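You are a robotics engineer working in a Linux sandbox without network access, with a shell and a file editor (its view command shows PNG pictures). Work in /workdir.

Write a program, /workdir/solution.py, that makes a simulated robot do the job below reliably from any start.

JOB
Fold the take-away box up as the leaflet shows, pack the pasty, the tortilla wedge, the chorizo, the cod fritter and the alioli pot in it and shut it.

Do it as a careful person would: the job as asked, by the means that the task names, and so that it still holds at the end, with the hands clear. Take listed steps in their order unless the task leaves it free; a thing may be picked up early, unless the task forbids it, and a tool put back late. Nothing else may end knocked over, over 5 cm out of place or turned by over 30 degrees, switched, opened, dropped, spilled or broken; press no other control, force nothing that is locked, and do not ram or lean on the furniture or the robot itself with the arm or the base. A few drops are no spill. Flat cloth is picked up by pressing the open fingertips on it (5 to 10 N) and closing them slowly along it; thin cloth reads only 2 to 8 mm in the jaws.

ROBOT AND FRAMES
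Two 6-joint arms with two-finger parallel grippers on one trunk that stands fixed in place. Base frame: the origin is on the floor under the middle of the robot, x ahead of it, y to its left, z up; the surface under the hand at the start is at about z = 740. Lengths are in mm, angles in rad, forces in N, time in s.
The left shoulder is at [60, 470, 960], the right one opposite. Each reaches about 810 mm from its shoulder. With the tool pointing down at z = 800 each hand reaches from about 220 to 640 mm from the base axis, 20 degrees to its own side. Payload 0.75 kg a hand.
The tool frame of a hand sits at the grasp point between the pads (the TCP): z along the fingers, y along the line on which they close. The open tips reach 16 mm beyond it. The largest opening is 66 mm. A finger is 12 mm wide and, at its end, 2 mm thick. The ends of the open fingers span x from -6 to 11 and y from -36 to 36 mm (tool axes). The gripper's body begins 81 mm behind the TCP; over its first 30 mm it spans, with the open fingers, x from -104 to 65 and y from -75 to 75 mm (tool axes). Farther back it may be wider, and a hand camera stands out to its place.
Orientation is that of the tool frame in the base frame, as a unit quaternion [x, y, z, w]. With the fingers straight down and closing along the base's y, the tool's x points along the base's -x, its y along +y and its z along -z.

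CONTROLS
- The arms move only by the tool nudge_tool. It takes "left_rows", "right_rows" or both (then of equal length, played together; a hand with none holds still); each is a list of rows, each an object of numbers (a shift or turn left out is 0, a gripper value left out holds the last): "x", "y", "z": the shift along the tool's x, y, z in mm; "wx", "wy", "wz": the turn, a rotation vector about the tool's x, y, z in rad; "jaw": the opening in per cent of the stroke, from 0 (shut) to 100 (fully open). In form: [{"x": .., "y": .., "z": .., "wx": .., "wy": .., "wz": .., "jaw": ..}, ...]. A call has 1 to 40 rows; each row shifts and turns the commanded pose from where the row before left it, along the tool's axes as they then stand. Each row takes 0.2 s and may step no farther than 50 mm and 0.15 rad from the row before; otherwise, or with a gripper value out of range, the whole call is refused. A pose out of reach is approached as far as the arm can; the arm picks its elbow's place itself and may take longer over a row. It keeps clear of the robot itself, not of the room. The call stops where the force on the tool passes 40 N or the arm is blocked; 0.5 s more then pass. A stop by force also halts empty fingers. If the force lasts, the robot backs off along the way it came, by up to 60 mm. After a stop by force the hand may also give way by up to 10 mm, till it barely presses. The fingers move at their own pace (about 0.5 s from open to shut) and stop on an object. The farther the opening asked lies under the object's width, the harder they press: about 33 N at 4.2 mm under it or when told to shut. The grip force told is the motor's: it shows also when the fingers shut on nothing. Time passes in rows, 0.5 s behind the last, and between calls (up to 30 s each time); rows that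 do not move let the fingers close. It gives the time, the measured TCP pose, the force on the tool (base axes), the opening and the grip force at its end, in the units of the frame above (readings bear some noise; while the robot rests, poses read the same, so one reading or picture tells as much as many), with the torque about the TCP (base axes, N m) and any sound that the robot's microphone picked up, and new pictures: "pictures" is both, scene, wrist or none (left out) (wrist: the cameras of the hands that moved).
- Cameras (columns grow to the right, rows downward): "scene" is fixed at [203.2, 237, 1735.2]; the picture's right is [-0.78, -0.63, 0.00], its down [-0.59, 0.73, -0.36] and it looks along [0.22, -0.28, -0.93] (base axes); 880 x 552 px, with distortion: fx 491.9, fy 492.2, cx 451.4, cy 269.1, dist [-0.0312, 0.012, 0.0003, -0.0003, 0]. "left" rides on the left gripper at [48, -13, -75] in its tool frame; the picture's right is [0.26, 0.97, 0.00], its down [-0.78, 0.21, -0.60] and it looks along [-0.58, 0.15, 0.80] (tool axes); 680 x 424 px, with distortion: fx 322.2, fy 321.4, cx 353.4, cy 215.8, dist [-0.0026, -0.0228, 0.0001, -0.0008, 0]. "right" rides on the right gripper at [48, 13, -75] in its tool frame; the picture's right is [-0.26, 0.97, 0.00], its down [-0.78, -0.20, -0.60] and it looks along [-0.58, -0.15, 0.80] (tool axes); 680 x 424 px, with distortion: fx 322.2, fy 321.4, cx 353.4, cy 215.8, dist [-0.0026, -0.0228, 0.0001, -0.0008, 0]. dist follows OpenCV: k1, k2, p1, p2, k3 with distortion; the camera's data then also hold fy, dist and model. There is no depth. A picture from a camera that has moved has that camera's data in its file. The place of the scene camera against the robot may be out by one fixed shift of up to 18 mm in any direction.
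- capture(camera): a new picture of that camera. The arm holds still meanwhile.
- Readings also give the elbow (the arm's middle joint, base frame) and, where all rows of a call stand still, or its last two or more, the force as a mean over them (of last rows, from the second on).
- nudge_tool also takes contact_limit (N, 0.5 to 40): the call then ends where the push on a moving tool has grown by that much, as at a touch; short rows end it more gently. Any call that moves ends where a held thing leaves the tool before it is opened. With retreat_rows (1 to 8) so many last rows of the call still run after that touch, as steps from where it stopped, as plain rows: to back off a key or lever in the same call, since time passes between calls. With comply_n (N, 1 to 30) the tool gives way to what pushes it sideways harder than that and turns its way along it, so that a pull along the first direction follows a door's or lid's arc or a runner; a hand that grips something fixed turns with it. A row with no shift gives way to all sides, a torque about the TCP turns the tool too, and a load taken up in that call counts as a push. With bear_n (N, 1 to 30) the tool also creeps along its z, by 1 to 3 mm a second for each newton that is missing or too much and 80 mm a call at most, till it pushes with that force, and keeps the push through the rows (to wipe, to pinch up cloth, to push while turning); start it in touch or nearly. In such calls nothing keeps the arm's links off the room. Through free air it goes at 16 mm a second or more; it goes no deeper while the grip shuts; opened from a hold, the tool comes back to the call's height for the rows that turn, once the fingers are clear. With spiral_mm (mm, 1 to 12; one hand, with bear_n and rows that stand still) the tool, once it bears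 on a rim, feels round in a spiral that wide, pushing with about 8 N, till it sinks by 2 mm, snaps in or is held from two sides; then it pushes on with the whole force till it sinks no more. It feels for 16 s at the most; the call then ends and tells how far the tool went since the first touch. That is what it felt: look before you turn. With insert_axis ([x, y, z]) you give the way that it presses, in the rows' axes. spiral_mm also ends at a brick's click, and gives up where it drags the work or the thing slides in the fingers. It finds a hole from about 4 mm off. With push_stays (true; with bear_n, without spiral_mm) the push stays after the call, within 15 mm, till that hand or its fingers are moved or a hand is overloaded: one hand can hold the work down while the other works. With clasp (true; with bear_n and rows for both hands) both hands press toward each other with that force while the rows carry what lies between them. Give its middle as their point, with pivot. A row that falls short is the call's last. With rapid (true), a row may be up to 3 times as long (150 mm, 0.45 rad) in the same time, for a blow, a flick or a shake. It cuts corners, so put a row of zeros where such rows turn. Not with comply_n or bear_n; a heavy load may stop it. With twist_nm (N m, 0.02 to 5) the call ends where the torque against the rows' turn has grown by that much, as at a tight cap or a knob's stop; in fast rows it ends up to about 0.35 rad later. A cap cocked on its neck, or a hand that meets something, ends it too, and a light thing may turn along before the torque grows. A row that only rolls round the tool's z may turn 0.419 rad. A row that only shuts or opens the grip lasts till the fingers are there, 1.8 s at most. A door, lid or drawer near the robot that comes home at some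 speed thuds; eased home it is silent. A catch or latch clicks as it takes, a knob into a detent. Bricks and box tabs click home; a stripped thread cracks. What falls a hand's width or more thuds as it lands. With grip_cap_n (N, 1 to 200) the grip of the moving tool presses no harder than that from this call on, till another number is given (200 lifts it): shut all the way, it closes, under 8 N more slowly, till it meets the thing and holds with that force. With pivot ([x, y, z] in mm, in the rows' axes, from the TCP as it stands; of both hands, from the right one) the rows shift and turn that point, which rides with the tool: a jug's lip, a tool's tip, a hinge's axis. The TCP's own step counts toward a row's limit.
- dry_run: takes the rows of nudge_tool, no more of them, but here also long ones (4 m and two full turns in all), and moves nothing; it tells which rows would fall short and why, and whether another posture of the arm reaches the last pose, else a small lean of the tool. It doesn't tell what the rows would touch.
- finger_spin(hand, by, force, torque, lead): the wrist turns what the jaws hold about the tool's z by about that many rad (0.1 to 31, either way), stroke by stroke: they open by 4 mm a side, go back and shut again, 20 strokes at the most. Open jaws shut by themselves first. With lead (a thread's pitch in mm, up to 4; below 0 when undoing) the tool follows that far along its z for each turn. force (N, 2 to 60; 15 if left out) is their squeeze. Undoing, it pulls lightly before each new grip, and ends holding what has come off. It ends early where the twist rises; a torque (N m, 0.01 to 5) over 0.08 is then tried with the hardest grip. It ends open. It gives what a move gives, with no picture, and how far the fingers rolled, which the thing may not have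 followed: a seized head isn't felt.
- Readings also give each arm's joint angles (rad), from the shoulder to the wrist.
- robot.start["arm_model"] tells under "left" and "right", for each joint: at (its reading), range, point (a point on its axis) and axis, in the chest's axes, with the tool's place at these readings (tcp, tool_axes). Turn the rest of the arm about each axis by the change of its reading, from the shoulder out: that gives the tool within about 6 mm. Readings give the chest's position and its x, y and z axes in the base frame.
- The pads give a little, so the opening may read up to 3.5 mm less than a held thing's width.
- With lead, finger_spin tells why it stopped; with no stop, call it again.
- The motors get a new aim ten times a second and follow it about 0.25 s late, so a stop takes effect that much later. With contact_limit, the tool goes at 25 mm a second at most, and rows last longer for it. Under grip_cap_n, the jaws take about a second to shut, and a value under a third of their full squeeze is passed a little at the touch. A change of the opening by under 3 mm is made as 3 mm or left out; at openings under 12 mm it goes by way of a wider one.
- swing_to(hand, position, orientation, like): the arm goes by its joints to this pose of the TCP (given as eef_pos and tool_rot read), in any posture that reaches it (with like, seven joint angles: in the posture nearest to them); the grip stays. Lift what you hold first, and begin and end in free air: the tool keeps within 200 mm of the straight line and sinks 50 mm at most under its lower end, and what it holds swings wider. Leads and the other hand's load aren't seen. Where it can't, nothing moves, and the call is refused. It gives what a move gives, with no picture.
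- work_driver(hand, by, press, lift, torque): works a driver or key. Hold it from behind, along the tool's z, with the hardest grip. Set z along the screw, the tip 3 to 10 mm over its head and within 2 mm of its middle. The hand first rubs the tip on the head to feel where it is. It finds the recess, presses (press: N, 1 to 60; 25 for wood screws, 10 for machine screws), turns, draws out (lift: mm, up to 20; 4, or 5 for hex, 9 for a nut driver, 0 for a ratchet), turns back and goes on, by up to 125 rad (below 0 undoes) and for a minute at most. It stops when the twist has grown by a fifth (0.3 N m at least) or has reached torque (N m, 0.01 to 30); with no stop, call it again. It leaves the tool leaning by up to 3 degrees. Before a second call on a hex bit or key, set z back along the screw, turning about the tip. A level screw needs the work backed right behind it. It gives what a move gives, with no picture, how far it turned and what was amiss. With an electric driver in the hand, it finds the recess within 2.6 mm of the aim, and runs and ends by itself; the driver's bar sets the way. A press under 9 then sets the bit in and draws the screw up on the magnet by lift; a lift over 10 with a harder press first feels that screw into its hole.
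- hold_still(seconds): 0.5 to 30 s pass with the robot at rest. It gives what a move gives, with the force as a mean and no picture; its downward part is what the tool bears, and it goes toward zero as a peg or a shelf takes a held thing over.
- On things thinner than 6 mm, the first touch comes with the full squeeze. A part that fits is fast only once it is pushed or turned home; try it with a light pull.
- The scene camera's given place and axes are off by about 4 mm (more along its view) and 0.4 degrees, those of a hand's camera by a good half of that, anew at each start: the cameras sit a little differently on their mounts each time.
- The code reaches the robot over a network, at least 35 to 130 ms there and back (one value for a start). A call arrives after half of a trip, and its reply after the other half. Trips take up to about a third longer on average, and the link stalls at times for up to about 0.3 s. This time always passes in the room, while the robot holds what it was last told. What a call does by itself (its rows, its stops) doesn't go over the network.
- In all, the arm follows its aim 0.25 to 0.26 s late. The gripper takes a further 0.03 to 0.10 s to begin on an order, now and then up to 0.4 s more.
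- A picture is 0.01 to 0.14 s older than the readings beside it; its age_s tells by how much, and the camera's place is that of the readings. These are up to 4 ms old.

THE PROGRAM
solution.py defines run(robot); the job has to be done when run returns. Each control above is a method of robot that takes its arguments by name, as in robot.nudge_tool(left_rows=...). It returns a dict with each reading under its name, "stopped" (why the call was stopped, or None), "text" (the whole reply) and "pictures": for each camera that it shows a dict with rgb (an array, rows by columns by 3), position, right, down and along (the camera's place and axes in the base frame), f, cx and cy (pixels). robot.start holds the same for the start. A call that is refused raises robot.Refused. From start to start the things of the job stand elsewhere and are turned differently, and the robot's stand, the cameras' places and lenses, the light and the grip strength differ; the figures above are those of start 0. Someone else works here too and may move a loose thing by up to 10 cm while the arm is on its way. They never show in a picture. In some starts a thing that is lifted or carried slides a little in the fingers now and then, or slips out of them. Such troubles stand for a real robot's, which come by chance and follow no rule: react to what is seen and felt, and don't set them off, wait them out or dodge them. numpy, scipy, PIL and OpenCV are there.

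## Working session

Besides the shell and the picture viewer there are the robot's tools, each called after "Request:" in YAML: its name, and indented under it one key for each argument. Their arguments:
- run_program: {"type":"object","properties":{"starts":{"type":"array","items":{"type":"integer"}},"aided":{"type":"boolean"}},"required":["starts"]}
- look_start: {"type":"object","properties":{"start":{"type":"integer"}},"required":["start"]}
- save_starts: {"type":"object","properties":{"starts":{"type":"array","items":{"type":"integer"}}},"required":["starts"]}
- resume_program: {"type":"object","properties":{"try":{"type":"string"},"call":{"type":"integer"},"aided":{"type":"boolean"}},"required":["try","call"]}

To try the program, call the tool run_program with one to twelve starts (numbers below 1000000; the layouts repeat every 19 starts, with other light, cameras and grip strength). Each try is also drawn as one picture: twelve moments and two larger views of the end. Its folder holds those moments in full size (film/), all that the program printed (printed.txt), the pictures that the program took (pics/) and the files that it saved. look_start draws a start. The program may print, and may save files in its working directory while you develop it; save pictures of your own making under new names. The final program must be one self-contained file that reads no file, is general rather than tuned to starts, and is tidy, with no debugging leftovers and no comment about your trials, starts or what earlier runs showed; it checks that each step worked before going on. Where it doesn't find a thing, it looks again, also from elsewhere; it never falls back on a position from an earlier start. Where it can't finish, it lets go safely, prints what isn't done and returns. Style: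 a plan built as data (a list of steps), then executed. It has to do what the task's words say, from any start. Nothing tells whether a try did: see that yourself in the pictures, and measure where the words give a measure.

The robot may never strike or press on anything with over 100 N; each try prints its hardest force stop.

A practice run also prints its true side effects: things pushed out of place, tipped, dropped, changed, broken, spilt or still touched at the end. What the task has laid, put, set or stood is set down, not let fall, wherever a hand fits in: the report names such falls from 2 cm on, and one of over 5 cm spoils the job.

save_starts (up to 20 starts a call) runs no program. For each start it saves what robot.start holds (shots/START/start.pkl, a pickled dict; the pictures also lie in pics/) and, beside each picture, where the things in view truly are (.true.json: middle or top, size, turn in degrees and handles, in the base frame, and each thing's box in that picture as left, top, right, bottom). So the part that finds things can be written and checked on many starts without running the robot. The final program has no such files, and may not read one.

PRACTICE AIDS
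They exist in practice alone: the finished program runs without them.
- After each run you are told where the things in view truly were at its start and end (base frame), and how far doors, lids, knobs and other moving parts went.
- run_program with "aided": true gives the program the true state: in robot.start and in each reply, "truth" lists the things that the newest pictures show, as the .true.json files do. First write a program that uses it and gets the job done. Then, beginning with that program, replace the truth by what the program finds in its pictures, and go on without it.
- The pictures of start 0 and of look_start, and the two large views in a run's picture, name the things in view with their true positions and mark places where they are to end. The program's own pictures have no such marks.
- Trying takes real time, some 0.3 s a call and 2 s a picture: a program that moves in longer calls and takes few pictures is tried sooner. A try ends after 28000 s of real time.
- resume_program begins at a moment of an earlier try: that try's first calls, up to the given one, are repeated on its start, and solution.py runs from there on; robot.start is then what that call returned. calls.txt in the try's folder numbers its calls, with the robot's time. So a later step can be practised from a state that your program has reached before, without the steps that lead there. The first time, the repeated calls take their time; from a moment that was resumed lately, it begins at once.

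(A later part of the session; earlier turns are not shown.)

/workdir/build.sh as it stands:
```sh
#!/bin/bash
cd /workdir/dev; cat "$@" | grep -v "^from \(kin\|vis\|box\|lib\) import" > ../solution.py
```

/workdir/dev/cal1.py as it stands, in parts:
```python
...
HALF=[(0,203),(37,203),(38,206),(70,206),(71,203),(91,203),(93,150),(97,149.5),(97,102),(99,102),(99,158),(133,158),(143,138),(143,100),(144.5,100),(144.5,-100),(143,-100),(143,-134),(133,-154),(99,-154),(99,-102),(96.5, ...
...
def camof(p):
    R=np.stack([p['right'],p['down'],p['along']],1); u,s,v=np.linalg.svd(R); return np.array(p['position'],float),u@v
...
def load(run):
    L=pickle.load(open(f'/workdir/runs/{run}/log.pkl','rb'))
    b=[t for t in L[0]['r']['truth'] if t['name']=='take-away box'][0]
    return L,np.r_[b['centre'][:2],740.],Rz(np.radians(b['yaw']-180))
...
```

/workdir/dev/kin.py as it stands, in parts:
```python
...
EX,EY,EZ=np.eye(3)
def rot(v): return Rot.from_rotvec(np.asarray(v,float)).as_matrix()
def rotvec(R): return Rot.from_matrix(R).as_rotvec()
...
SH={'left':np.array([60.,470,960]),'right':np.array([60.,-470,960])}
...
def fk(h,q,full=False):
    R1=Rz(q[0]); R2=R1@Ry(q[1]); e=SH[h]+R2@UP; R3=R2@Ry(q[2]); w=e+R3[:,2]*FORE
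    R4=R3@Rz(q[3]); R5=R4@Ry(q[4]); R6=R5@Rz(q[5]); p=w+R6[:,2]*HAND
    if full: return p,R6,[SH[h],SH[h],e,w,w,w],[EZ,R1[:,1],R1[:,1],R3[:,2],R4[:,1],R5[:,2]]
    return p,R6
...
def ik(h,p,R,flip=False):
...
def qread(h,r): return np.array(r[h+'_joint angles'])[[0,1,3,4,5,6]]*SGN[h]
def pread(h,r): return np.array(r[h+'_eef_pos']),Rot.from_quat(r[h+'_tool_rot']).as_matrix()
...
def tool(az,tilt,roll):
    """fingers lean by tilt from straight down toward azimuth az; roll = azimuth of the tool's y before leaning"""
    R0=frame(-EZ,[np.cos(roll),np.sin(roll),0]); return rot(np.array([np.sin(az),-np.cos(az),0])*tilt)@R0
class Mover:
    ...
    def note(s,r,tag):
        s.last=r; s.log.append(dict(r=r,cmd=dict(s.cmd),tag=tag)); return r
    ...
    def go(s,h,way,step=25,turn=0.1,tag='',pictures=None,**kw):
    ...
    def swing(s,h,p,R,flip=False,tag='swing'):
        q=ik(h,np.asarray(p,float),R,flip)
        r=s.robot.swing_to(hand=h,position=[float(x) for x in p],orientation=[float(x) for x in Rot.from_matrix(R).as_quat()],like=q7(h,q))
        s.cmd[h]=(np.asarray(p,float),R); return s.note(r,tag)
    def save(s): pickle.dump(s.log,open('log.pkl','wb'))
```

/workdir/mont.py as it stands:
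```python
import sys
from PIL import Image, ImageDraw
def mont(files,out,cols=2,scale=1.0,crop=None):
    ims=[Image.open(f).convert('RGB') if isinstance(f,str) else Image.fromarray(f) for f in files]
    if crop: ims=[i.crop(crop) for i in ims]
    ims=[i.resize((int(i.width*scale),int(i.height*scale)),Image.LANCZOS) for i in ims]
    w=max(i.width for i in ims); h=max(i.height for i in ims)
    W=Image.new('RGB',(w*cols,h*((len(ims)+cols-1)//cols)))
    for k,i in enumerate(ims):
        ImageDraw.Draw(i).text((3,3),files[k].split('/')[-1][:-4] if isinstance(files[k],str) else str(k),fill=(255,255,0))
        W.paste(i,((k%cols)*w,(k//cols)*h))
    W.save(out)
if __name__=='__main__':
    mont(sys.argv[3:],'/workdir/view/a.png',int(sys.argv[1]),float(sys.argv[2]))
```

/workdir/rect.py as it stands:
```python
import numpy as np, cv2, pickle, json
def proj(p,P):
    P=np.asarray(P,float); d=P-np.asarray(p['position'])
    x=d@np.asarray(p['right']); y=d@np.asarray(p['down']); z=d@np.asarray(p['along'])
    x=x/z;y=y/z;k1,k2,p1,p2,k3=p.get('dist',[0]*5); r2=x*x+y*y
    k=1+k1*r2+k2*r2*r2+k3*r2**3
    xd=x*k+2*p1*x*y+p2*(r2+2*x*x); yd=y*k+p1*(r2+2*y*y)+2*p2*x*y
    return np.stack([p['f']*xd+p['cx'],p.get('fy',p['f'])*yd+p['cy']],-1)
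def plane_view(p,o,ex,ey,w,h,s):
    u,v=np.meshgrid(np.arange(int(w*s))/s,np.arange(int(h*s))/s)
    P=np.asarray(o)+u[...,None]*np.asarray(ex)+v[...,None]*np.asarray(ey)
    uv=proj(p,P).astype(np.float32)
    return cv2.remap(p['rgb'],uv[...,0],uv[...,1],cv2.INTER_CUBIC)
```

View /workdir/view/a.png

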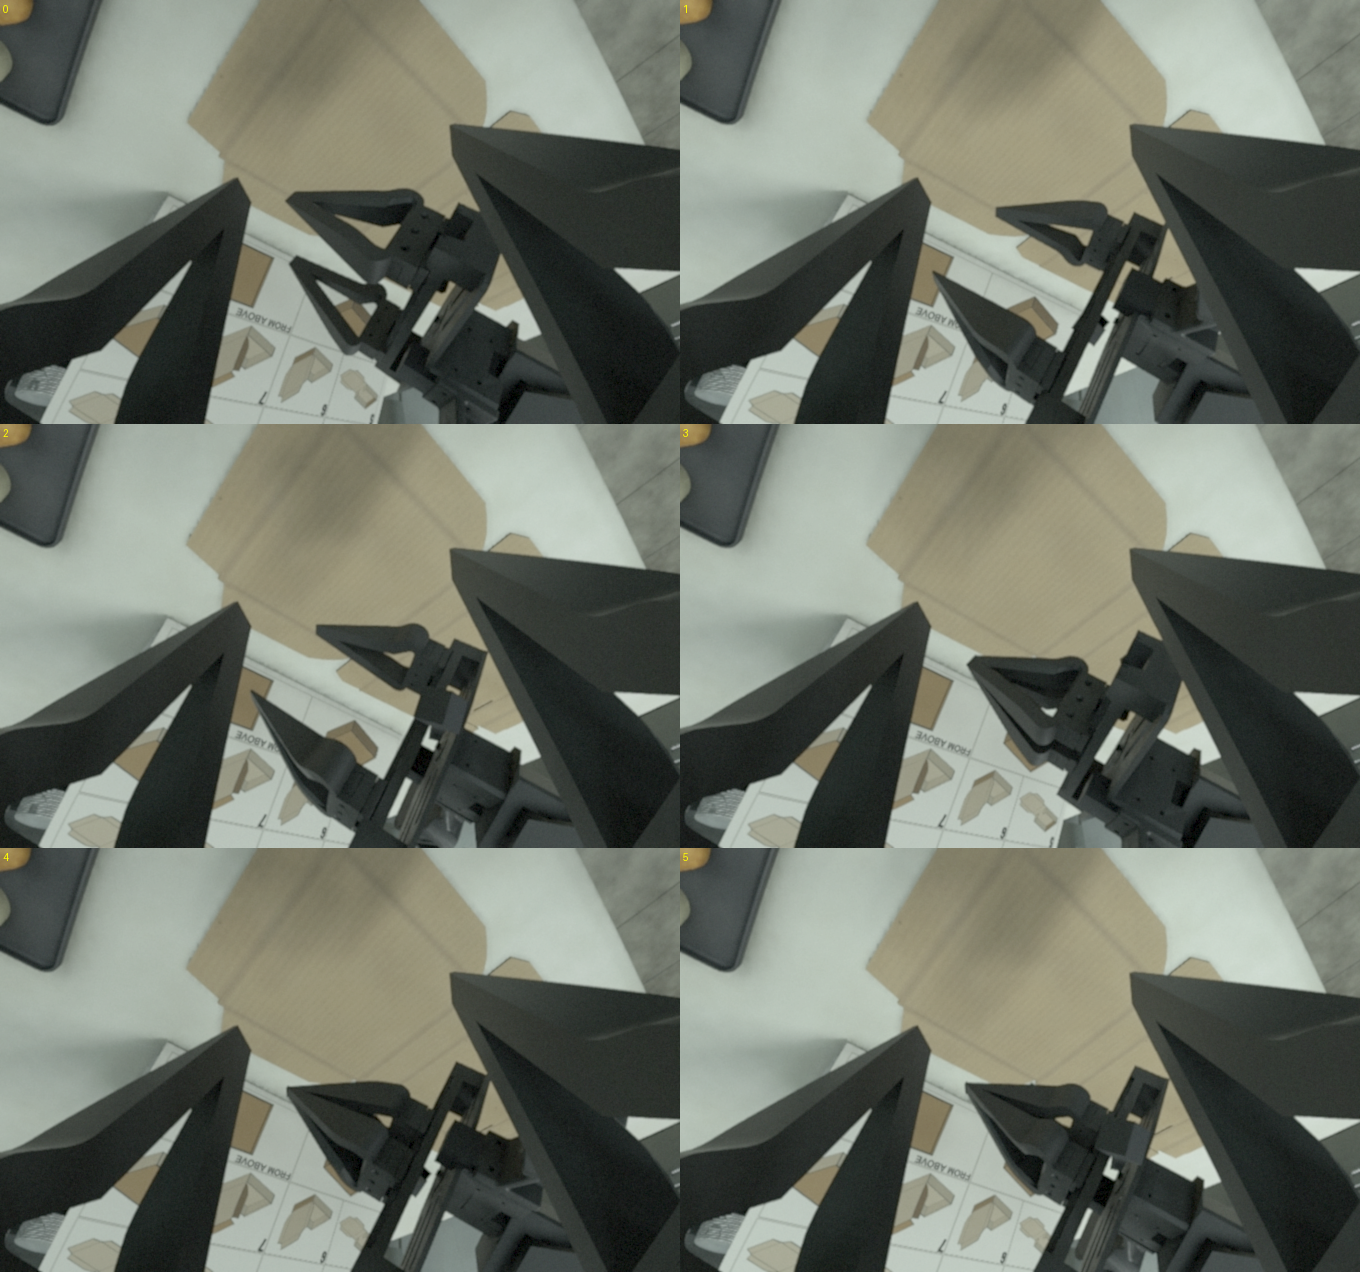

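```bash
cd /workdir/dev; python3 - <<'E'
from cal1 import *
np.set_printoptions(precision=2,suppress=True,linewidth=170)
L=pickle.load(open('../runs/005_start0/log.pkl','rb'))
keys=set(L[0]['r'].keys())
for i,e in enumerate(L[:36]):
    if e['tag']=='shape' : continue
    r=e['r']
    print(i,e['tag'],r['t'],[((pread(h,r)[0]-e['cmd'][h][0]).round(1),(rotvec(pread(h,r)[1]@e['cmd'][h][1].T)*1e3).round(0)) for h in ['left']],qread('left',r),{k:v for k,v in r.items() if k not in keys})
print(L[0]['r']['text'])
print([ (i,{k:v for k,v in e['r'].items() if k not in keys and 'force' not in k}) for i,e in enumerate(L) if set(k for k in e['r'] if 'force' not in k)-keys])
E
```

```text
0 swing 1.3 [(array([ 0.1,  0.5, -5.6]), array([14.,  6., -0.]))] [-1.08  0.47  0.95 -0.    1.75 -1.08] {}
1 swing 2.1 [(array([ 0.1,  0.4, -5.6]), array([14.,  6., -0.]))] [-1.08  0.47  0.95 -0.    1.75 -1.08] {}
2  3.8 [(array([-2.5,  1.5, -7.2]), array([20., 16.,  2.]))] [-0.88  0.69  0.74 -0.    1.73 -0.88] {"left joints allow a turn about the tool's z of": [3.84, -2.094]}
3  6.8 [(array([-2.8,  1.5, -9.3]), array([21., 13., -0.]))] [-0.9   0.76  1.02 -0.07  0.7   0.09] {"left joints allow a turn about the tool's z of": [2.967, -3.142]}
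4  8.2 [(array([-3.4,  1. ,  7.7]), array([489., 344.,  -8.]))] [-0.89  0.72  1.37 -0.75  0.1   0.79] {'left hand out of reach, approached as far as the arm can': "row 4 (row 4: the arm can't take that pose from this posture; short by 4.0 mm and 0.07 rad)", "left joints allow a turn about the tool's z of": [2.269, -4.014]}
5  11.3 [(array([-3.7,  1.1,  8.1]), array([486., 347.,  -9.]))] [-0.89  0.72  1.38 -0.79  0.1   0.83] {"right joints allow a turn about the tool's z of": [3.142, -2.793]}
6  12.1 [(array([-3.9,  1.2,  8.3]), array([486., 347.,  -9.]))] [-0.89  0.72  1.38 -0.79  0.1   0.82] {'left_mean force': [5.88, -5.07, -5.75], 'right_mean force': [-5.87, -6.62, -1.25], "left joints allow a turn about the tool's z of": [2.269, -4.014]}
8  14.6 [(array([-2.6,  2.4,  8.8]), array([488., 339.,  -3.]))] [-0.89  0.72  1.38 -0.74  0.1   1.57] {"left joints allow a turn about the tool's z of": [1.571, -4.712]}
10  17.2 [(array([-1.9,  2.1,  9.8]), array([484., 338.,  -0.]))] [-0.89  0.72  1.38 -0.77  0.09  2.38] {"left joints allow a turn about the tool's z of": [0.873, -5.585]}
12  19.7 [(array([-1.8,  2.6, 10.2]), array([483., 341.,   4.]))] [-0.89  0.72  1.38 -0.74  0.09  2.89] {"left joints allow a turn about the tool's z of": [0.175, -6.109]}
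14  25.4 [(array([-3.1,  2. , 11. ]), array([481., 340.,  -5.]))] [-0.89  0.71  1.38 -0.8   0.1   0.05] {"left joints allow a turn about the tool's z of": [3.142, -3.142]}
16  27.9 [(array([-2.4,  2.2, 11.6]), array([477., 343.,   1.]))] [-0.89  0.71  1.38 -0.79  0.09 -0.75] {"left joints allow a turn about the tool's z of": [4.014, -2.443]}
18  31.7 [(array([-1.8,  3. , 11.8]), array([478., 347.,   6.]))] [-0.89  0.71  1.38 -0.72  0.09  0.74] {"left joints allow a turn about the tool's z of": [2.443, -4.014]}
20  34.3 [(array([-2.7,  2. , 12.7]), array([478., 344.,  -1.]))] [-0.89  0.71  1.38 -0.76  0.09  1.58] {"left joints allow a turn about the tool's z of": [1.571, -4.712]}
22  37.0 [(array([-2. ,  2.2, 13.5]), array([477., 337.,   1.]))] [-0.89  0.71  1.38 -0.76  0.09  2.36] {"left joints allow a turn about the tool's z of": [0.873, -5.585]}
24  39.1 [(array([-2.1,  2.5, 13.6]), array([481., 334.,   0.]))] [-0.89  0.71  1.38 -0.75  0.09  2.91] {"left joints allow a turn about the tool's z of": [0.175, -6.109]}
26  44.9 [(array([-1.7,  2.4, 14.9]), array([476., 336.,   6.]))] [-0.89  0.71  1.38 -0.76  0.09  0.  ] {"left joints allow a turn about the tool's z of": [3.142, -3.142]}
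28  47.5 [(array([-2.5,  2. , 14.8]), array([479., 334.,  -1.]))] [-0.89  0.71  1.38 -0.78  0.09 -0.76] {"left joints allow a turn about the tool's z of": [4.014, -2.443]}
30  54.4 [(array([  53.3, -145.2,   64. ]), array([  81., -192., -389.]))] [-0.88  0.91  0.27  0.19  1.85 -0.42] {'left hand out of reach, approached as far as the arm can': 'row 27 (row 27: the arm is stretched; short by 8.0 mm and 0.052 rad)', "left joints allow a turn about the tool's z of": [3.491, -2.618]}
31  57.2 [(array([  54. , -145.8,   58.9]), array([  83., -187., -389.]))] [-0.88  0.91  0.29  0.19  1.84 -0.43] {"right joints allow a turn about the tool's z of": [2.618, -3.316]}
32 far 60.2 [(array([ 169.4, -174.6,   94.1]), array([  71., -178., -381.]))] [-0.41  0.56  1.17  0.33  1.11  0.02] {"left joints allow a turn about the tool's z of": [2.967, -2.967]}
33 near 60.9 [(array([ 169.4, -174.9,   90.1]), array([  74., -173., -388.]))] [-0.41  0.56  1.18  0.33  1.11  0.02] {"left joints allow a turn about the tool's z of": [2.967, -2.967]}
34 near 61.7 [(array([ 169.6, -173.6,   88.5]), array([  73., -172., -381.]))] [-0.41  0.56  1.18  0.33  1.11  0.01] {"left joints allow a turn about the tool's z of": [2.967, -2.967]}
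35 near 62.7 [(array([ 169.6, -174.1,   88.2]), array([  77., -168., -386.]))] [-0.41  0.53  1.26  0.32  1.03 -0.02] {"left joints allow a turn about the tool's z of": [2.967, -2.967]}
t: 1.3
left_eef_pos: [284.7, 47.6, 1046.0]
left_tool_rot: [0.002, 1.0, 0.015, -0.007]
left_wrist_force: [-3.8, 6.8, -2.2]
left_moment: [-0.16, -0.1, 0.03]
left_finger_gap: 66.1
left_gripper_force: 0.0
left_joint angles: [1.082, 0.468, 0.0, 0.953, 0.0, 1.754, 1.079]
left_elbow: [148.1, 303.9, 1201.1]
right_eef_pos: [477.7, -366.3, 999.6]
right_tool_rot: [-0.001, 1.0, -0.002, -0.007]
right_wrist_force: [-0.6, 0.4, -1.4]
right_moment: [0.02, -0.09, -0.03]
right_finger_gap: 66.1
right_gripper_force: 0.1
right_joint angles: [0.244, 0.262, 0.0, 1.426, 0.0, 1.468, 0.241]
right_elbow: [190.9, -436.9, 1234.0]
chest position: [0.1, -0.0, 959.9]
chest axes: [[1.0, 0.0, 0.0], [0.0, 1.0, 0.0], [0.0, 0.0, 1.0]]
[(2, {"left joints allow a turn about the tool's z of": [3.84, -2.094]}), (3, {"left joints allow a turn about the tool's z of": [2.967, -3.142]}), (4, {'left hand out of reach, approached as far as the arm can': "row 4 (row 4: the arm can't take that pose from this posture; short by 4.0 mm and 0.07 rad)", "left joints allow a turn about the tool's z of": [2.269, -4.014]}), (5, {"right joints allow a turn about the tool's z of": [3.142, -2.793]}), (6, {"left joints allow a turn about the tool's z of": [2.269, -4.014]}), (7, {"left joints allow a turn about the tool's z of": [2.269, -4.014], "right joints allow a turn about the tool's z of": [3.142, -2.793]}), (8, {"left joints allow a turn about the tool's z of": [1.571, -4.712]}), (9, {"left joints allow a turn about the tool's z of": [1.571, -4.712], "right joints allow a turn about the tool's z of": [3.142, -2.793]}), (10, {"left joints allow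 a turn about the tool's z of": [0.873, -5.585]}), (11, {"left joints allow a turn about the tool's z of": [0.873, -5.585], "right joints allow a turn about the tool's z of": [3.142, -2.793]}), (12, {"left joints allow a turn about the tool's z of": [0.175, -6.109]}), (13, {"left joints allow a turn about the tool's z of": [0.175, -6.109], "right joints allow a turn about the tool's z of": [3.142, -2.793]}), (14, {"left joints allow a turn about the tool's z of": [3.142, -3.142]}), (15, {"left joints allow a turn about the tool's z of": [3.142, -3.142], "right joints allow a turn about the tool's z of": [3.142, -2.793]}), (16, {"left joints allow a turn about the tool's z of": [4.014, -2.443]}), (17, {"left joints allow a turn about the tool's z of": [4.014, -2.443], "right joints allow a turn about the tool's z of": [3.142, -2.793]}), (18, {"left joints allow a turn about the tool's z of": [2.443, -4.014]}), (19, {"left joints allow a turn about the tool's z of": [2.443, -4.014], "right joints allow a turn about the tool's z of": [3.142, -2.793]}), (20, {"left joints allow a turn about the tool's z of": [1.571, -4.712]}), (21, {"left joints allow a turn about the tool's z of": [1.571, -4.712], "right joints allow a turn about the tool's z of": [3.142, -2.793]}), (22, {"left joints allow a turn about the tool's z of": [0.873, -5.585]}), (23, {"left joints allow a turn about the tool's z of": [0.873, -5.585], "right joints allow a turn about the tool's z of": [3.142, -2.793]}), (24, {"left joints allow a turn about the tool's z of": [0.175, -6.109]}), (25, {"left joints allow a turn about the tool's z of": [0.175, -6.109], "right joints allow a turn about the tool's z of": [3.142, -2.793]}), (26, {"left joints allow a turn about the tool's z of": [3.142, -3.142]}), (27, {"left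 joints allow a turn about the tool's z of": [3.142, -3.142], "right joints allow a turn about the tool's z of": [3.142, -2.793]}), (28, {"left joints allow a turn about the tool's z of": [4.014, -2.443]}), (29, {"left joints allow a turn about the tool's z of": [4.014, -2.443], "right joints allow a turn about the tool's z of": [3.142, -2.793]}), (30, {'left hand out of reach, approached as far as the arm can': 'row 27 (row 27: the arm is stretched; short by 8.0 mm and 0.052 rad)', "left joints allow a turn about the tool's z of": [3.491, -2.618]}), (31, {"right joints allow a turn about the tool's z of": [2.618, -3.316]}), (32, {"left joints allow a turn about the tool's z of": [2.967, -2.967]}), (33, {"left joints allow a turn about the tool's z of": [2.967, -2.967]}), (34, {"left joints allow a turn about the tool's z of": [2.967, -2.967]}), (35, {"left joints allow a turn about the tool's z of": [2.967, -2.967]}), (36, {"left joints allow a turn about the tool's z of": [2.967, -2.967]}), (37, {"left joints allow a turn about the tool's z of": [2.967, -2.967]}), (38, {"left joints allow a turn about the tool's z of": [2.967, -2.967]}), (39, {"left joints allow a turn about the tool's z of": [2.967, -2.967]}), (40, {"left joints allow a turn about the tool's z of": [4.538, -1.396]}), (41, {"left joints allow a turn about the tool's z of": [4.712, -1.396]}), (42, {"left joints allow a turn about the tool's z of": [4.712, -1.396]}), (43, {"left joints allow a turn about the tool's z of": [4.712, -1.222]}), (44, {"left joints allow a turn about the tool's z of": [4.712, -1.222]}), (45, {"left joints allow a turn about the tool's z of": [4.712, -1.222]}), (46, {"left joints allow a turn about the tool's z of": [4.712, -1.222]}), (47, {"left joints allow a turn about the tool's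 z of": [4.712, -1.396]}), (48, {'left hand out of reach, approached as far as the arm can': 'row 11 (row 11: joint 2 at its end (1 is at the shoulder); short by 8.0 mm and 0.105 rad)', "left joints allow a turn about the tool's z of": [3.491, -2.443]}), (49, {'left hand out of reach, approached as far as the arm can': 'row 2 (row 2: joint 2 at its end (1 is at the shoulder); short by 5.0 mm and 0.017 rad)', "left joints allow a turn about the tool's z of": [3.491, -2.443]}), (50, {"left joints allow a turn about the tool's z of": [3.665, -2.443]}), (51, {"left joints allow a turn about the tool's z of": [3.665, -2.443]}), (52, {"left joints allow a turn about the tool's z of": [3.665, -2.269]}), (53, {"left joints allow a turn about the tool's z of": [3.665, -2.269]}), (54, {"left joints allow a turn about the tool's z of": [3.665, -2.269]}), (55, {"left joints allow a turn about the tool's z of": [3.665, -2.269]}), (56, {"left joints allow a turn about the tool's z of": [4.887, -1.047]}), (57, {"left joints allow a turn about the tool's z of": [4.887, -1.047]}), (58, {"left joints allow a turn about the tool's z of": [4.887, -1.222]}), (59, {"left joints allow a turn about the tool's z of": [4.887, -1.222]}), (60, {"left joints allow a turn about the tool's z of": [4.712, -1.222]}), (61, {"left joints allow a turn about the tool's z of": [4.712, -1.222]}), (62, {"left joints allow a turn about the tool's z of": [4.712, -1.222]}), (63, {"left joints allow a turn about the tool's z of": [4.712, -1.222]}), (64, {"left joints allow a turn about the tool's z of": [5.236, -0.873]}), (65, {"left joints allow a turn about the tool's z of": [5.236, -0.698]}), (66, {"left joints allow a turn about the tool's z of": [5.236, -0.873]}), (67, {"left joints allow a turn about the tool's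 z of": [5.236, -0.698]}), (68, {"left joints allow a turn about the tool's z of": [5.236, -0.698]}), (69, {"left joints allow a turn about the tool's z of": [5.236, -0.698]}), (70, {"left joints allow a turn about the tool's z of": [5.236, -0.698]}), (71, {"left joints allow a turn about the tool's z of": [5.236, -0.698]}), (72, {"left joints allow a turn about the tool's z of": [4.538, -1.571]}), (73, {"left joints allow a turn about the tool's z of": [4.363, -1.571]}), (74, {"left joints allow a turn about the tool's z of": [4.363, -1.745]}), (75, {"left joints allow a turn about the tool's z of": [4.363, -1.745]}), (76, {"left joints allow a turn about the tool's z of": [4.363, -1.745]}), (77, {"left joints allow a turn about the tool's z of": [4.363, -1.745]}), (78, {"left joints allow a turn about the tool's z of": [4.363, -1.745]}), (79, {"left joints allow a turn about the tool's z of": [4.363, -1.745]}), (80, {"left joints allow a turn about the tool's z of": [2.967, -3.142]}), (81, {"left joints allow a turn about the tool's z of": [2.967, -3.142]}), (82, {"left joints allow a turn about the tool's z of": [2.967, -3.142]}), (83, {"left joints allow a turn about the tool's z of": [2.793, -3.142]}), (84, {"left joints allow a turn about the tool's z of": [2.793, -3.142]}), (85, {"left joints allow a turn about the tool's z of": [2.793, -3.142]}), (86, {"left joints allow a turn about the tool's z of": [2.793, -3.316]}), (87, {"left joints allow a turn about the tool's z of": [2.793, -3.316]}), (88, {"left joints allow a turn about the tool's z of": [4.887, -1.047]}), (89, {"left joints allow a turn about the tool's z of": [4.887, -1.222]}), (90, {"left joints allow a turn about the tool's z of": [4.887, -1.222]}), (91, {"left joints allow a turn about the tool's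 z of": [4.887, -1.222]}), (92, {"left joints allow a turn about the tool's z of": [4.887, -1.222]}), (93, {"left joints allow a turn about the tool's z of": [4.887, -1.222]}), (94, {"left joints allow a turn about the tool's z of": [4.887, -1.047]}), (95, {"left joints allow a turn about the tool's z of": [4.887, -1.047]}), (96, {"left joints allow a turn about the tool's z of": [3.665, -2.269]}), (97, {"left joints allow a turn about the tool's z of": [3.665, -2.269]}), (98, {"left joints allow a turn about the tool's z of": [3.665, -2.269]}), (99, {"left joints allow a turn about the tool's z of": [3.665, -2.269]}), (100, {"left joints allow a turn about the tool's z of": [3.665, -2.443]}), (101, {"left joints allow a turn about the tool's z of": [3.665, -2.269]}), (102, {"left joints allow a turn about the tool's z of": [3.665, -2.269]}), (103, {"left joints allow a turn about the tool's z of": [3.665, -2.443]}), (104, {"left joints allow a turn about the tool's z of": [2.967, -3.142]}), (105, {"left joints allow a turn about the tool's z of": [2.967, -3.142]}), (106, {"left joints allow a turn about the tool's z of": [2.967, -3.142]}), (107, {"left joints allow a turn about the tool's z of": [2.967, -3.142]}), (108, {"left joints allow a turn about the tool's z of": [2.967, -3.142]}), (109, {"left joints allow a turn about the tool's z of": [2.967, -3.142]}), (110, {"left joints allow a turn about the tool's z of": [2.967, -3.142]}), (111, {"left joints allow a turn about the tool's z of": [2.793, -3.316]}), (112, {"left joints allow a turn about the tool's z of": [4.189, -1.92]}), (113, {"left joints allow a turn about the tool's z of": [4.363, -1.745]}), (114, {"left joints allow a turn about the tool's z of": [4.189, -1.745]}), (115, {"left joints allow a turn about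 the tool's z of": [4.189, -1.745]}), (116, {"left joints allow a turn about the tool's z of": [4.189, -1.92]}), (117, {"left joints allow a turn about the tool's z of": [4.189, -1.92]}), (118, {"left joints allow a turn about the tool's z of": [4.189, -1.92]}), (119, {"left joints allow a turn about the tool's z of": [4.014, -1.92]}), (120, {"left joints allow a turn about the tool's z of": [5.061, -0.873]}), (121, {"left joints allow a turn about the tool's z of": [5.061, -0.873]}), (122, {"left joints allow a turn about the tool's z of": [5.411, -0.698]}), (123, {"left joints allow a turn about the tool's z of": [5.411, -0.524]}), (124, {"left joints allow a turn about the tool's z of": [5.411, -0.524]}), (125, {"left joints allow a turn about the tool's z of": [5.411, -0.524]}), (126, {"left joints allow a turn about the tool's z of": [5.411, -0.524]}), (127, {"left joints allow a turn about the tool's z of": [5.411, -0.524]}), (128, {'left hand out of reach, approached as far as the arm can': 'row 6 (row 6: joint 6 at its end (1 is at the shoulder); short by 6.0 mm and 0.105 rad)', "left joints allow a turn about the tool's z of": [6.109, 0.0]}), (129, {"left joints allow a turn about the tool's z of": [6.109, 0.0]}), (130, {"left joints allow a turn about the tool's z of": [6.109, 0.0]}), (131, {"left joints allow a turn about the tool's z of": [6.109, 0.0]}), (132, {"left joints allow a turn about the tool's z of": [6.109, 0.0]}), (133, {"left joints allow a turn about the tool's z of": [5.934, 0.0]}), (134, {'left hand out of reach, approached as far as the arm can': 'row 3 (row 3: joint 6 at its end (1 is at the shoulder); short by 7.0 mm and 0.035 rad)', "left joints allow a turn about the tool's z of": [6.109, 0.0]}), (135, {'left hand out of reach, approached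 as far as the arm can': 'row 4 (row 4: joint 6 at its end (1 is at the shoulder); short by 5.0 mm and 0.017 rad)', "left joints allow a turn about the tool's z of": [6.109, 0.0]}), (136, {'left hand out of reach, approached as far as the arm can': 'row 2 (row 2: joint 6 at its end (1 is at the shoulder); short by 21.0 mm and 0.087 rad)', "left joints allow a turn about the tool's z of": [6.109, 0.0]}), (137, {'left hand out of reach, approached as far as the arm can': 'row 2 (row 2: joint 6 at its end (1 is at the shoulder); short by 4.0 mm and 0.017 rad)', "left joints allow a turn about the tool's z of": [6.109, 0.0]}), (138, {"left joints allow a turn about the tool's z of": [6.109, 0.0]}), (139, {"left joints allow a turn about the tool's z of": [6.109, 0.0]}), (140, {'left hand out of reach, approached as far as the arm can': 'row 2 (row 2: joint 6 at its end (1 is at the shoulder); short by 6.0 mm and 0.052 rad)', "left joints allow a turn about the tool's z of": [6.109, 0.0]}), (141, {"left joints allow a turn about the tool's z of": [6.109, 0.0]}), (142, {"left joints allow a turn about the tool's z of": [6.109, 0.0]}), (143, {"left joints allow a turn about the tool's z of": [6.109, 0.0]})]
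```

```bash
cd /workdir/dev; cat > servo.py <<'E'
from cal1 import *
np.set_printoptions(precision=2,suppress=True,linewidth=170)
def gtau(h,q):
    p,R,P,A=fk(h,q,True); e,w=P[2],P[3]
    ms=[(0.79,(SH[h]*0.3+e*0.7),1),(0.32,e+(w-e)*0.35,2),(0.41,e+(w-e)*0.85,3),(0.12,w+R[:,2]*45,4),(0.6,w+R[:,2]*100-R[:,0]*15,5)]
    return np.array([sum(m*9.81e-3*np.cross(c-P[j],-EZ)@A[j] for m,c,k in ms if k>=j) for j in range(6)])
if __name__=='__main__':
  for run in ['004_start0','004_start13','004_start16']:
    L,Bc,BR=load(run)
    for h in SH:
        E=[];S=[];G=[]
        for i,e in enumerate(L):
            if e['tag']!='cal '+h: continue
            p0,R0=L[i-1]['cmd'][h]; p,R=e['cmd'][h]
            C=np.array([ik(h,p0+(p-p0)*t,R0@rot(rotvec(R0.T@R)*t)) for t in np.linspace(0,1,30)])
            band=np.array([5,10,12,6,7,6])*1e-3; x=C[0].copy()
            for c in C: x=np.clip(x,c-band,c+band)
            q=qread(h,e['r']); E.append((q-C[-1])*1e3); S.append((x-C[-1])/band); G.append(gtau(h,q))
        E,S,G=map(np.array,(E,S,G)); o=[]
        for j in range(6):
            A=np.c_[S[:,j],G[:,j]] if j in(1,2,3,4) else S[:,j:j+1]; k=np.linalg.lstsq(A,E[:,j],rcond=None)[0]; o.append(f'{k} {(A@k-E[:,j]).std():.1f}')
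        print(run,h,' | '.join(o))
        if run=='004_start0' and h=='left':
            for j in (1,2): i=np.argsort(G[:,j]); print(G[i,j],'\n',S[i,j],'\n',E[i,j].round(0))
E
python3 servo.py
```

```text
004_start0 left [1.17] 3.2 | [13.43  2.4 ] 5.0 | [11.25  2.91] 5.5 | [ 3.91 15.9 ] 3.2 | [ 5.28 -1.96] 4.1 | [3.53] 4.2
[3.2  4.26 4.49 4.81 5.01 5.2  5.25 5.31 5.41 5.43 5.54 5.62 5.88 5.9  6.23 6.34 6.43 6.86 7.16 7.78 7.97 8.14 8.2  8.58 8.6  8.77] 
 [ 0.94  1.    0.57  1.    1.   -1.    1.    1.    1.    1.   -1.   -1.   -1.    1.   -1.   -1.   -1.   -1.   -1.   -1.   -0.6  -1.    1.   -1.   -1.   -1.  ] 
 [14. 25. 21. 20. 21.  9. 25. 27. 27. 31.  3.  1.  6. 26.  8.  6. -2.  1.  2. -2. 12.  3. 44.  1. 12. -1.]
[2.54 2.63 2.71 2.73 2.73 2.77 2.94 2.98 2.99 3.   3.02 3.03 3.08 3.1  3.11 3.13 3.15 3.17 3.21 3.23 3.36 3.37 3.37 3.42 3.42 3.47] 
 [-1. -1. -1. -1.  1. -1.  1.  1.  1.  1.  1. -1. -1. -1.  1.  1.  1.  1. -1. -1.  1. -1.  1. -1.  1.  1.] 
 [ -5.  -3.   3.  -7.  14.  -1.  15.  21.  21.  14.  12.  -3.   3.  -4.  29.  26.  22.   8.  -2.   0.  23.   0.  23. -14.  27.  30.]
004_start0 right [0.63] 2.8 | [16.15  2.66] 3.9 | [9.63 2.54] 7.2 | [ 6.47 16.71] 3.5 | [ 4.63 15.78] 4.3 | [4.09] 3.6
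004_start13 left [0.6] 3.9 | [12.52  2.5 ] 4.2 | [8.45 2.84] 6.1 | [ 3.97 20.31] 4.0 | [ 6.89 -0.12] 4.5 | [3.6] 4.8
004_start13 right [0.6] 1.7 | [16.57  2.38] 6.0 | [13.7   3.78] 8.0 | [ 5.26 -2.66] 3.3 | [ 8.   -5.76] 6.3 | [4.64] 5.8
004_start16 left [1.55] 2.6 | [13.77  2.51] 4.2 | [10.79  2.78] 4.4 | [ 4.67 14.42] 2.5 | [6.18 3.62] 3.7 | [4.49] 4.8
004_start16 right [0.24] 1.9 | [17.24  2.94] 2.8 | [10.12  1.33] 4.2 | [ 1.48 14.75] 2.3 | [ 4.15 24.89] 4.3 | [5.49] 2.6
```

```bash
cd /workdir/dev; cat > e_servo.py <<'E'
def run(robot):
    m=Mover(robot); D=np.radians; h='left'
    try:
        for P,R in (([400,200,850],tool(0,0,D(90))),([560,330,840],tool(0.5,D(30),D(30))),([330,300,860],tool(-1.5,D(30),D(120)))):
            P=np.array(P,float); m.swing(h,P,R); q0=ik(h,P,R)
            for k in list(range(1,9))+list(range(7,-9,-1))+list(range(-7,1)):
                m.go(h,[fk(h,q0+k*0.007*np.array([1,1,-1,1,1,1]))],tag='ramp')
            for k in range(3):
                m.go(h,[fk(h,q0+t*np.array([0.3,-0.3,0.3,0.4,0.3,0.8])) for t in list(np.linspace(0,1,8))+list(np.linspace(1,0,8))+[0,0]],step=50,turn=.15,tag='loop')
            for k in range(3):
                m.go(h,[fk(h,q0+t*np.array([0.1,-0.1,0.1,0.1,0.1,0.1])) for t in list(np.linspace(0,1,8))+list(np.linspace(1,0,16))],step=50,turn=.15,tag='slow')
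            m.note(robot.hold_still(seconds=3),'hold')
        P=np.array([400,520,800.]); R=tool(0,0,D(90)); m.swing(h,P+[0,0,40],R)
        m.go(h,[(P,R,0)],tag='pre')
        for z in range(775,745,-3): m.go(h,[([400,520,z],R,0)],tag='press')
        m.go(h,[(P,R,0)],tag='pre')
        r=m.go(h,[(P-[0,0,60],R,0)],step=3,tag='touch',contact_limit=5); print(r['text'])
        for k in range(2): m.note(robot.nudge_tool(left_rows=[{'z':0}]*2),'still')
        m.go(h,[(m.cmd[h][0]+[0,0,30],m.cmd[h][1])],step=3,tag='up')
    finally: m.save()
E
../build.sh kin.py e_servo.py
```

```text
(no output)
```

Request:
run_program:
  starts: [0]

```text
start 0: the program ran to its end; ended at 194 s after 137 calls; force stops 0; side effects: none; picture: runs/006_start0/film.png
truly, at the start (base frame, mm): take-away box middle [458.0, 229.0, 741.0], turned 180.0 degrees; pasty middle [328.0, -305.0, 754.0], turned -86.0 degrees; take-away box inside top [458.0, 227.0, 743.0], turned 180.0 degrees; tortilla wedge middle [390.0, -305.0, 757.0], turned -90.0 degrees; chorizo middle [452.0, -305.0, 756.0], turned -96.0 degrees; cod fritter middle [510.0, -305.0, 758.0], turned -82.0 degrees; alioli pot middle [572.0, -305.0, 759.0], turned -90.0 degrees; black order tray middle [450.0, -305.0, 746.0], turned -90.0 degrees; take-away box right back ear middle [338.0, 104.0, 741.0], turned to 0.0 degrees (shut 90.0, open 0.0); take-away box right lid wing middle [347.0, -20.0, 741.0], turned to 0.0 degrees (shut 90.0, open 0.0); take-away box lid flap middle [458.0, -133.0, 741.0], turned to 0.0 degrees (shut 90.0, open 0.0); take-away box back wall middle [458.0, 103.0, 741.0], turned to -0.0 degrees (shut 90.0, open 0.0); take-away box lid middle [458.0, -17.0, 741.0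], turned to 0.0 degrees (shut 90.0, open 0.0); take-away box right side middle [338.0, 229.0, 741.0], turned to 0.0 degrees (shut 90.0, open 0.0); take-away box left lid wing middle [569.0, -21.0, 741.0], turned to 0.0 degrees (shut 90.0, open 0.0); take-away box left back ear middle [578.0, 104.0, 741.0], turned to 0.0 degrees (shut 90.0, open 0.0)
truly, at the end (base frame, mm): take-away box middle [458.0, 229.0, 741.0], turned 180.0 degrees; pasty middle [328.0, -305.0, 754.0], turned -86.0 degrees; take-away box inside top [458.0, 227.0, 743.0], turned 180.0 degrees; tortilla wedge middle [390.0, -305.0, 757.0], turned -90.0 degrees; chorizo middle [452.0, -305.0, 756.0], turned -96.0 degrees; cod fritter middle [510.0, -305.0, 758.0], turned -82.0 degrees; alioli pot middle [572.0, -305.0, 759.0], turned -90.0 degrees; take-away box inner wall middle [459.0, 409.0, 741.0], turned to 0.0 degrees (shut 90.0, open 0.0); take-away box wall top middle [459.0, 382.0, 741.0], turned to -0.0 degrees (shut 90.0, open 0.0); take-away box right front ear middle [338.0, 357.0, 741.0], turned to -0.0 degrees (shut 90.0, open 0.0); take-away box front wall middle [459.0, 355.0, 741.0], turned to -0.0 degrees (shut 90.0, open 0.0); take-away box left front ear middle [579.0, 356.0, 741.0], turned to -0.0 degrees (shut 90.0, open 0.0); black order tray middle [450.0, -305.0, 746.0], turned -90.0 degrees; take-away box right side middle [338.0, 229.0, 741.0], turned to 0.0 degrees (shut 90.0, open 0.0); take-away box lid flap middle [458.0, -133.0, 741.0], turned to 0.0 degrees (shut 90.0, open 0.0); take-away box left side middle [579.0, 229.0, 741.0], turned to 0.0 degrees (shut 90.0, open 0.0)
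truly, parts that move: take-away box right back ear turns from 90 (shut) to 0 (open) degrees: 0 at the start, 0 to 0 on the way, 0 at the end; take-away box right lid wing turns from 90 (shut) to 0 (open) degrees: 0 at the start, 0 to 0 on the way, 0 at the end; take-away box lid flap turns from 90 (shut) to 0 (open) degrees: 0 at the start, 0 to 0 on the way, 0 at the end; take-away box back wall turns from 90 (shut) to 0 (open) degrees: -0 at the start, -0 to -0 on the way, -0 at the end; take-away box lid turns from 90 (shut) to 0 (open) degrees: 0 at the start, 0 to 0 on the way, 0 at the end; take-away box right side turns from 90 (shut) to 0 (open) degrees: 0 at the start, 0 to 0 on the way, 0 at the end; take-away box left lid wing turns from 90 (shut) to 0 (open) degrees: 0 at the start, 0 to 0 on the way, 0 at the end; take-away box left back ear turns from 90 (shut) to 0 (open) degrees: 0 at the start, 0 to 0 on the way, 0 at the end
STOP touch stopped in row 5 (left hand): the force on the tool changed by as much as was asked; the commanded pose now lies on the row's line, as far along as the tool got
t: 189.8
left_eef_pos: [394.6, 519.2, 786.8]
left_tool_rot: [-0.002, 1.0, -0.003, -0.009]
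left_wrist_force: [2.4, -0.3, -2.1]
left_moment: [-0.01, -0.2, 0.02]
left_finger_gap: 0.0
left_gripper_force: 26.3
left_joint angles: [-0.147, 0.344, 0.0, 2.133, 0.003, 0.688, -0.147]
left_elbow: [215.1, 492.8, 1222.0]
right_eef_pos: [477.8, -366.8, 1000.0]
right_tool_rot: [-0.001, 1.0, -0.003, -0.006]
right_wrist_force: [-0.3, 0.7, -0.8]
right_moment: [0.02, 0.02, -0.02]
right_finger_gap: 66.1
right_gripper_force: 0.0
right_joint angles: [0.243, 0.262, 0.0, 1.424, -0.002, 1.47, 0.241]
right_elbow: [190.9, -436.9, 1234.0]
left joints allow a turn about the tool's z of: [2.793, -3.142]
chest position: [0.0, 0.1, 960.1]
chest axes: [[1.0, 0.0, 0.0], [0.0, 1.0, 0.0], [0.0, 0.0, 1.0]]
stopped in row 5 (left hand): the force on the tool changed by as much as was asked; the commanded pose now lies on the row's line, as far along as the tool got
```

```bash
cd /workdir/dev; python3 - <<'E'
from cal1 import *
from servo import gtau
np.set_printoptions(precision=1,suppress=True,linewidth=200)
L=pickle.load(open('../runs/006_start0/log.pkl','rb'))
h='left'
err=lambda e:((qread(h,e['r'])-ik(h,*e['cmd'][h]))*1e3).round().astype(int)
R=[e for e in L if e['tag']=='ramp']
for c in range(3):
    E=np.array([err(e) for e in R[c*32:c*32+32]]); print('g',gtau(h,qread(h,R[c*32]['r'])))
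    for j in range(6): print(j,' '.join('%3d'%x for x in E[:,j]))
for e in L:
    if e['tag'] in('loop','slow','hold','swing'): print(e['tag'],err(e),end='; ')
print()
for e in L:
    if e['tag'] in('pre','press','touch','still','up'): print(e['tag'],e['cmd'][h][0][2],e['r']['left_eef_pos'],e['r']['left_wrist_force'],err(e))
E
```

```text
g [ 0.   6.6  3.  -0.   0.1  0. ]
0  -4  -3  -1  -1  -3  -1  -1  -3   4   4   4   4   1   3   4   1   1   3   4   4   3   3   3   3  -4  -3  -4  -3  -3  -3  -4  -3
1  17  10   5   8  10   4   3   3  10  17  24  31  32  32  31  34  33  36  33  29  31  29  33  29  22  15   8   5   8   5   5   6
2   7  14  18  14  11  15  16  20  11   4   1  -1  -6  -5  -1  -5  -1  -7  -1   2  -3   0  -7  -3   7  14  20  18  11  14  14  11
3  -2  -5  -4  -4  -5  -9  -9  -2   2   2  -2  -2   3   2   0   3   5   2   0   0   2   2   5   2  -2  -2  -3  -3  -3  -3  -2  -3
4  -4  -9  -4  -4  -2  -2  -2  -6   1   7   1   3  10   7   2   9   2   9   2   0   7   2   7   2  -7  -7  -9  -4   2   2   2   3
5  -4   3  -1   4   2   1   6  -1   1   8   4   2  -1   6   4   3   1   8   3   8   1   4  -1   4  -4   1  -4   3  -3   3  -4  -3
g [ 0.   7.2  3.1 -0.2  0.1  0. ]
0  -6  -8  -4  -6  -4  -4  -4  -4   3   3   3   3   3   3   3   3   3   6   3   3   3   1   3   3  -2   1  -2  -1  -2  -1  -6  -4
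1   3   4   2   2   6   1   2   4  11  20  25  32  37  36  34  36  37  34  37  36  36  36  36  32  25  18  10   4   8   4   8   4
2  19  17  21  19  14  21  23  19  10   3   3  -2  -4  -5   2  -2  -7  -5  -9  -5  -4  -2  -5   1  10  17  15  17  12  17  10  14
3  -1  -1  -1  -3  -7  -3  -3  -5  -1   2   7   2   0  -3  -1  -3  -5  -6  -6  -5  -6   1  -5   2  -5 -12  -5 -10 -10 -10 -10 -10
4  -2  -2  -4   0   1  -6  -7  -6   1   3  -2   5   5  10  -2   2   9   5  10   7   5   5  10   2  -5  -5  -4  -5   0  -5   7   0
5  -5   1  -6  -6   1  -6  -6  -3   4  -3   1   4   4   6   2   2   1  10   8  13  11  -1   8  -3   1  10   1   4  10   6   1  -3
g [ 0.   4.   2.4  0.2 -0.  -0. ]
0  -3   0   0  -3  -3   0  -3  -5   2   5   4  11   7   7   9   7   7   9   7  -1  -3   0   2   4  -3  -1  -5  -7   0  -7  -7  -7
1  14   7   3   1   3   1   1   1   8  15  22  27  22  21  22  24  24  24  22  21  17  21  19  21  14   8   5   8   8   3   7   3
2   5  11  12  14  11  16  18  14   7   0  -7  -7  -2   2  -2  -5  -9  -5  -5  -2  -2  -3   4  -3   5  11  18  14  12  12   9  12
3   1  -2   7   3   7   1   0   1  10  14  17   5  12   0   5   8  14   3   5  10  15  14   0   7  -4  -4  -7  -4  -6   1   5   1
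4   0   2   3  -2  -2  -2  -7  -7   1   5  10  10   3   2   7   9  12  10  10   0   2   3  -2   2  -7  -2  -7  -5  -5  -5  -4  -7
5  -8   4  -4  -6 -10   4  -4 -10  -3  -3 -10   4  -1   8   4   1  -4   8   3  -4  -9  -8   6  -1   8   5   5  -2   6  -4  -8 -11
swing [-3 24 -1  2  2 -3]; loop [-1  6 11  7  3 -1]; loop [-1  1 18 -2  5  8]; loop [ 1 10  4  0 14  1]; slow [ 1  3 16  0  5  3]; slow [ 3  6 14  5  3  6]; slow [-1  5 16  7  2  1]; hold [-1  6 13  7  2  1]; swing [-2  6 14 -6  7 -8]; loop [ 3  1 17 -1  7  6]; loop [ 3  6 12  2  3 13]; loop [-1 10 10  4  7  4]; slow [-1  6 14 -1  7 -3]; slow [-1  4 16  2  3 -3]; slow [ 3  3 16 -5  2 11]; hold [ 3  6 10 -6  2 11]; swing [-3 21 -3 10  3 -4]; loop [ 5  1 19  1  2 11]; loop [ 7  8 16 -2 -4 15]; loop [ 9  3 11  7 12  6]; slow [ 7  5 11  7  7 -1]; slow [ 9 10  7  5 10  3]; slow [ 7  7  7 12 10 -3]; hold [ 7  7  5 12 10 -3]; swing [  1   2  15 -10  -3   9]; 
pre 800.0 [399.1, 520.0, 798.5] [0.7, 0.7, 3.4] [ 1  5 -1 -2  3 -1]
press 775.0 [398.6, 519.8, 773.7] [2.3, -0.2, 2.9] [ 1  3  1 -2  3 -1]
press 772.0 [399.0, 519.7, 770.6] [2.1, 1.4, 3.6] [ 1  4  0 -2  2 -1]
press 769.0 [398.2, 519.8, 766.9] [0.1, -1.0, 3.2] [ 1  5  0 -2  3 -1]
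press 766.0 [398.1, 519.6, 764.6] [0.2, 1.0, 3.0] [ 1  3  0 -2  5 -1]
press 763.0 [398.4, 519.7, 761.2] [0.7, 0.3, 4.1] [ 1  6  2 -2  3 -1]
press 760.0 [398.3, 519.8, 758.6] [0.5, -0.1, 2.8] [ 1  4  2 -2  4 -1]
press 757.0 [397.5, 519.6, 756.3] [-2.4, -0.1, 7.4] [ 1  2  2 -2  9 -1]
press 754.0 [397.6, 519.7, 756.1] [-5.7, -0.7, 16.9] [ 1 -7  2 -2 15 -1]
press 751.0 [397.8, 519.9, 755.9] [-7.9, 0.0, 27.5] [  1 -15   2  -2  23   1]
press 748.0 [397.9, 519.9, 755.8] [-11.0, -1.9, 32.9] [  1 -24   2  -2  29   1]
pre 800.0000000000001 [392.0, 518.7, 789.4] [1.3, -0.8, -6.1] [ 1 24 11 -3 -2  1]
touch 786.8 [394.6, 519.2, 786.8] [2.4, -0.3, -2.1] [-1  1 -1  2  4 -1]
still 786.8 [394.3, 519.1, 786.9] [-0.4, -0.3, -2.2] [-1 -1 -1  2  5 -1]
still 786.8 [394.4, 519.1, 787.0] [-1.4, -0.3, -2.2] [-1 -1 -3  2  5 -1]
up 816.8 [390.3, 518.4, 812.7] [-0.2, 0.6, -6.3] [-1  9  4  2  5  0]
```

```bash
cd /workdir/dev
python3 - <<'E'
from cal1 import *
from mont import mont
acc={'left':0,'right':0}
for s in range(19):
    d=pickle.load(open(f'../shots/{s}/start.pkl','rb'))
    for h in acc:
        im=d['pictures'][h]['rgb'].astype(float); 
        if s==0: 
            P,R=pread(h,d); c,C=camof(d['pictures'][h]); print(h,R.T@(c-P),(R.T@C).round(3).T.tolist())
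        acc[h]=acc[h]+im/19
L=pickle.load(open('../runs/004_start0/log.pkl','rb'))
ims=[]
for h in ['left','right']:
    E=[e for e in L if e['tag']=='cal '+h]; im=np.percentile(np.array([e['r']['pictures'][h]['rgb'] for e in E]),85,axis=0)
    im=(255*(im/255)**0.5).astype(np.uint8); im=cv2.resize(im,None,fx=3,fy=3,interpolation=cv2.INTER_CUBIC)
    e=E[0]; p=e['r']['pictures'][h]; P,R=pread(h,e['r'])
    for sy in (-1,1):
        for pt in ([-2,33,16],[9,33,16],[-2,35,16],[9,35,16],[0,33,0],[-6,33,0],[11,33,0]):
            uv=(proj(p,P+R@(np.array(pt)*[1,sy,1]))+.5)*3-.5; cv2.circle(im,tuple(int(round(x)) for x in uv),2,(255,0,0),-1)
    ims.append(im[280:800,450:1650])
mont(ims,'../view/a.png',1)
E
```

```text
left [ 47.64212166 -12.60043916 -74.23063503] [[0.257, 0.966, 0.0], [-0.775, 0.207, -0.597], [-0.577, 0.154, 0.802]]
right [ 46.82622178  12.49222222 -74.80200089] [[-0.255, 0.967, -0.0], [-0.775, -0.204, -0.598], [-0.578, -0.152, 0.802]]
```

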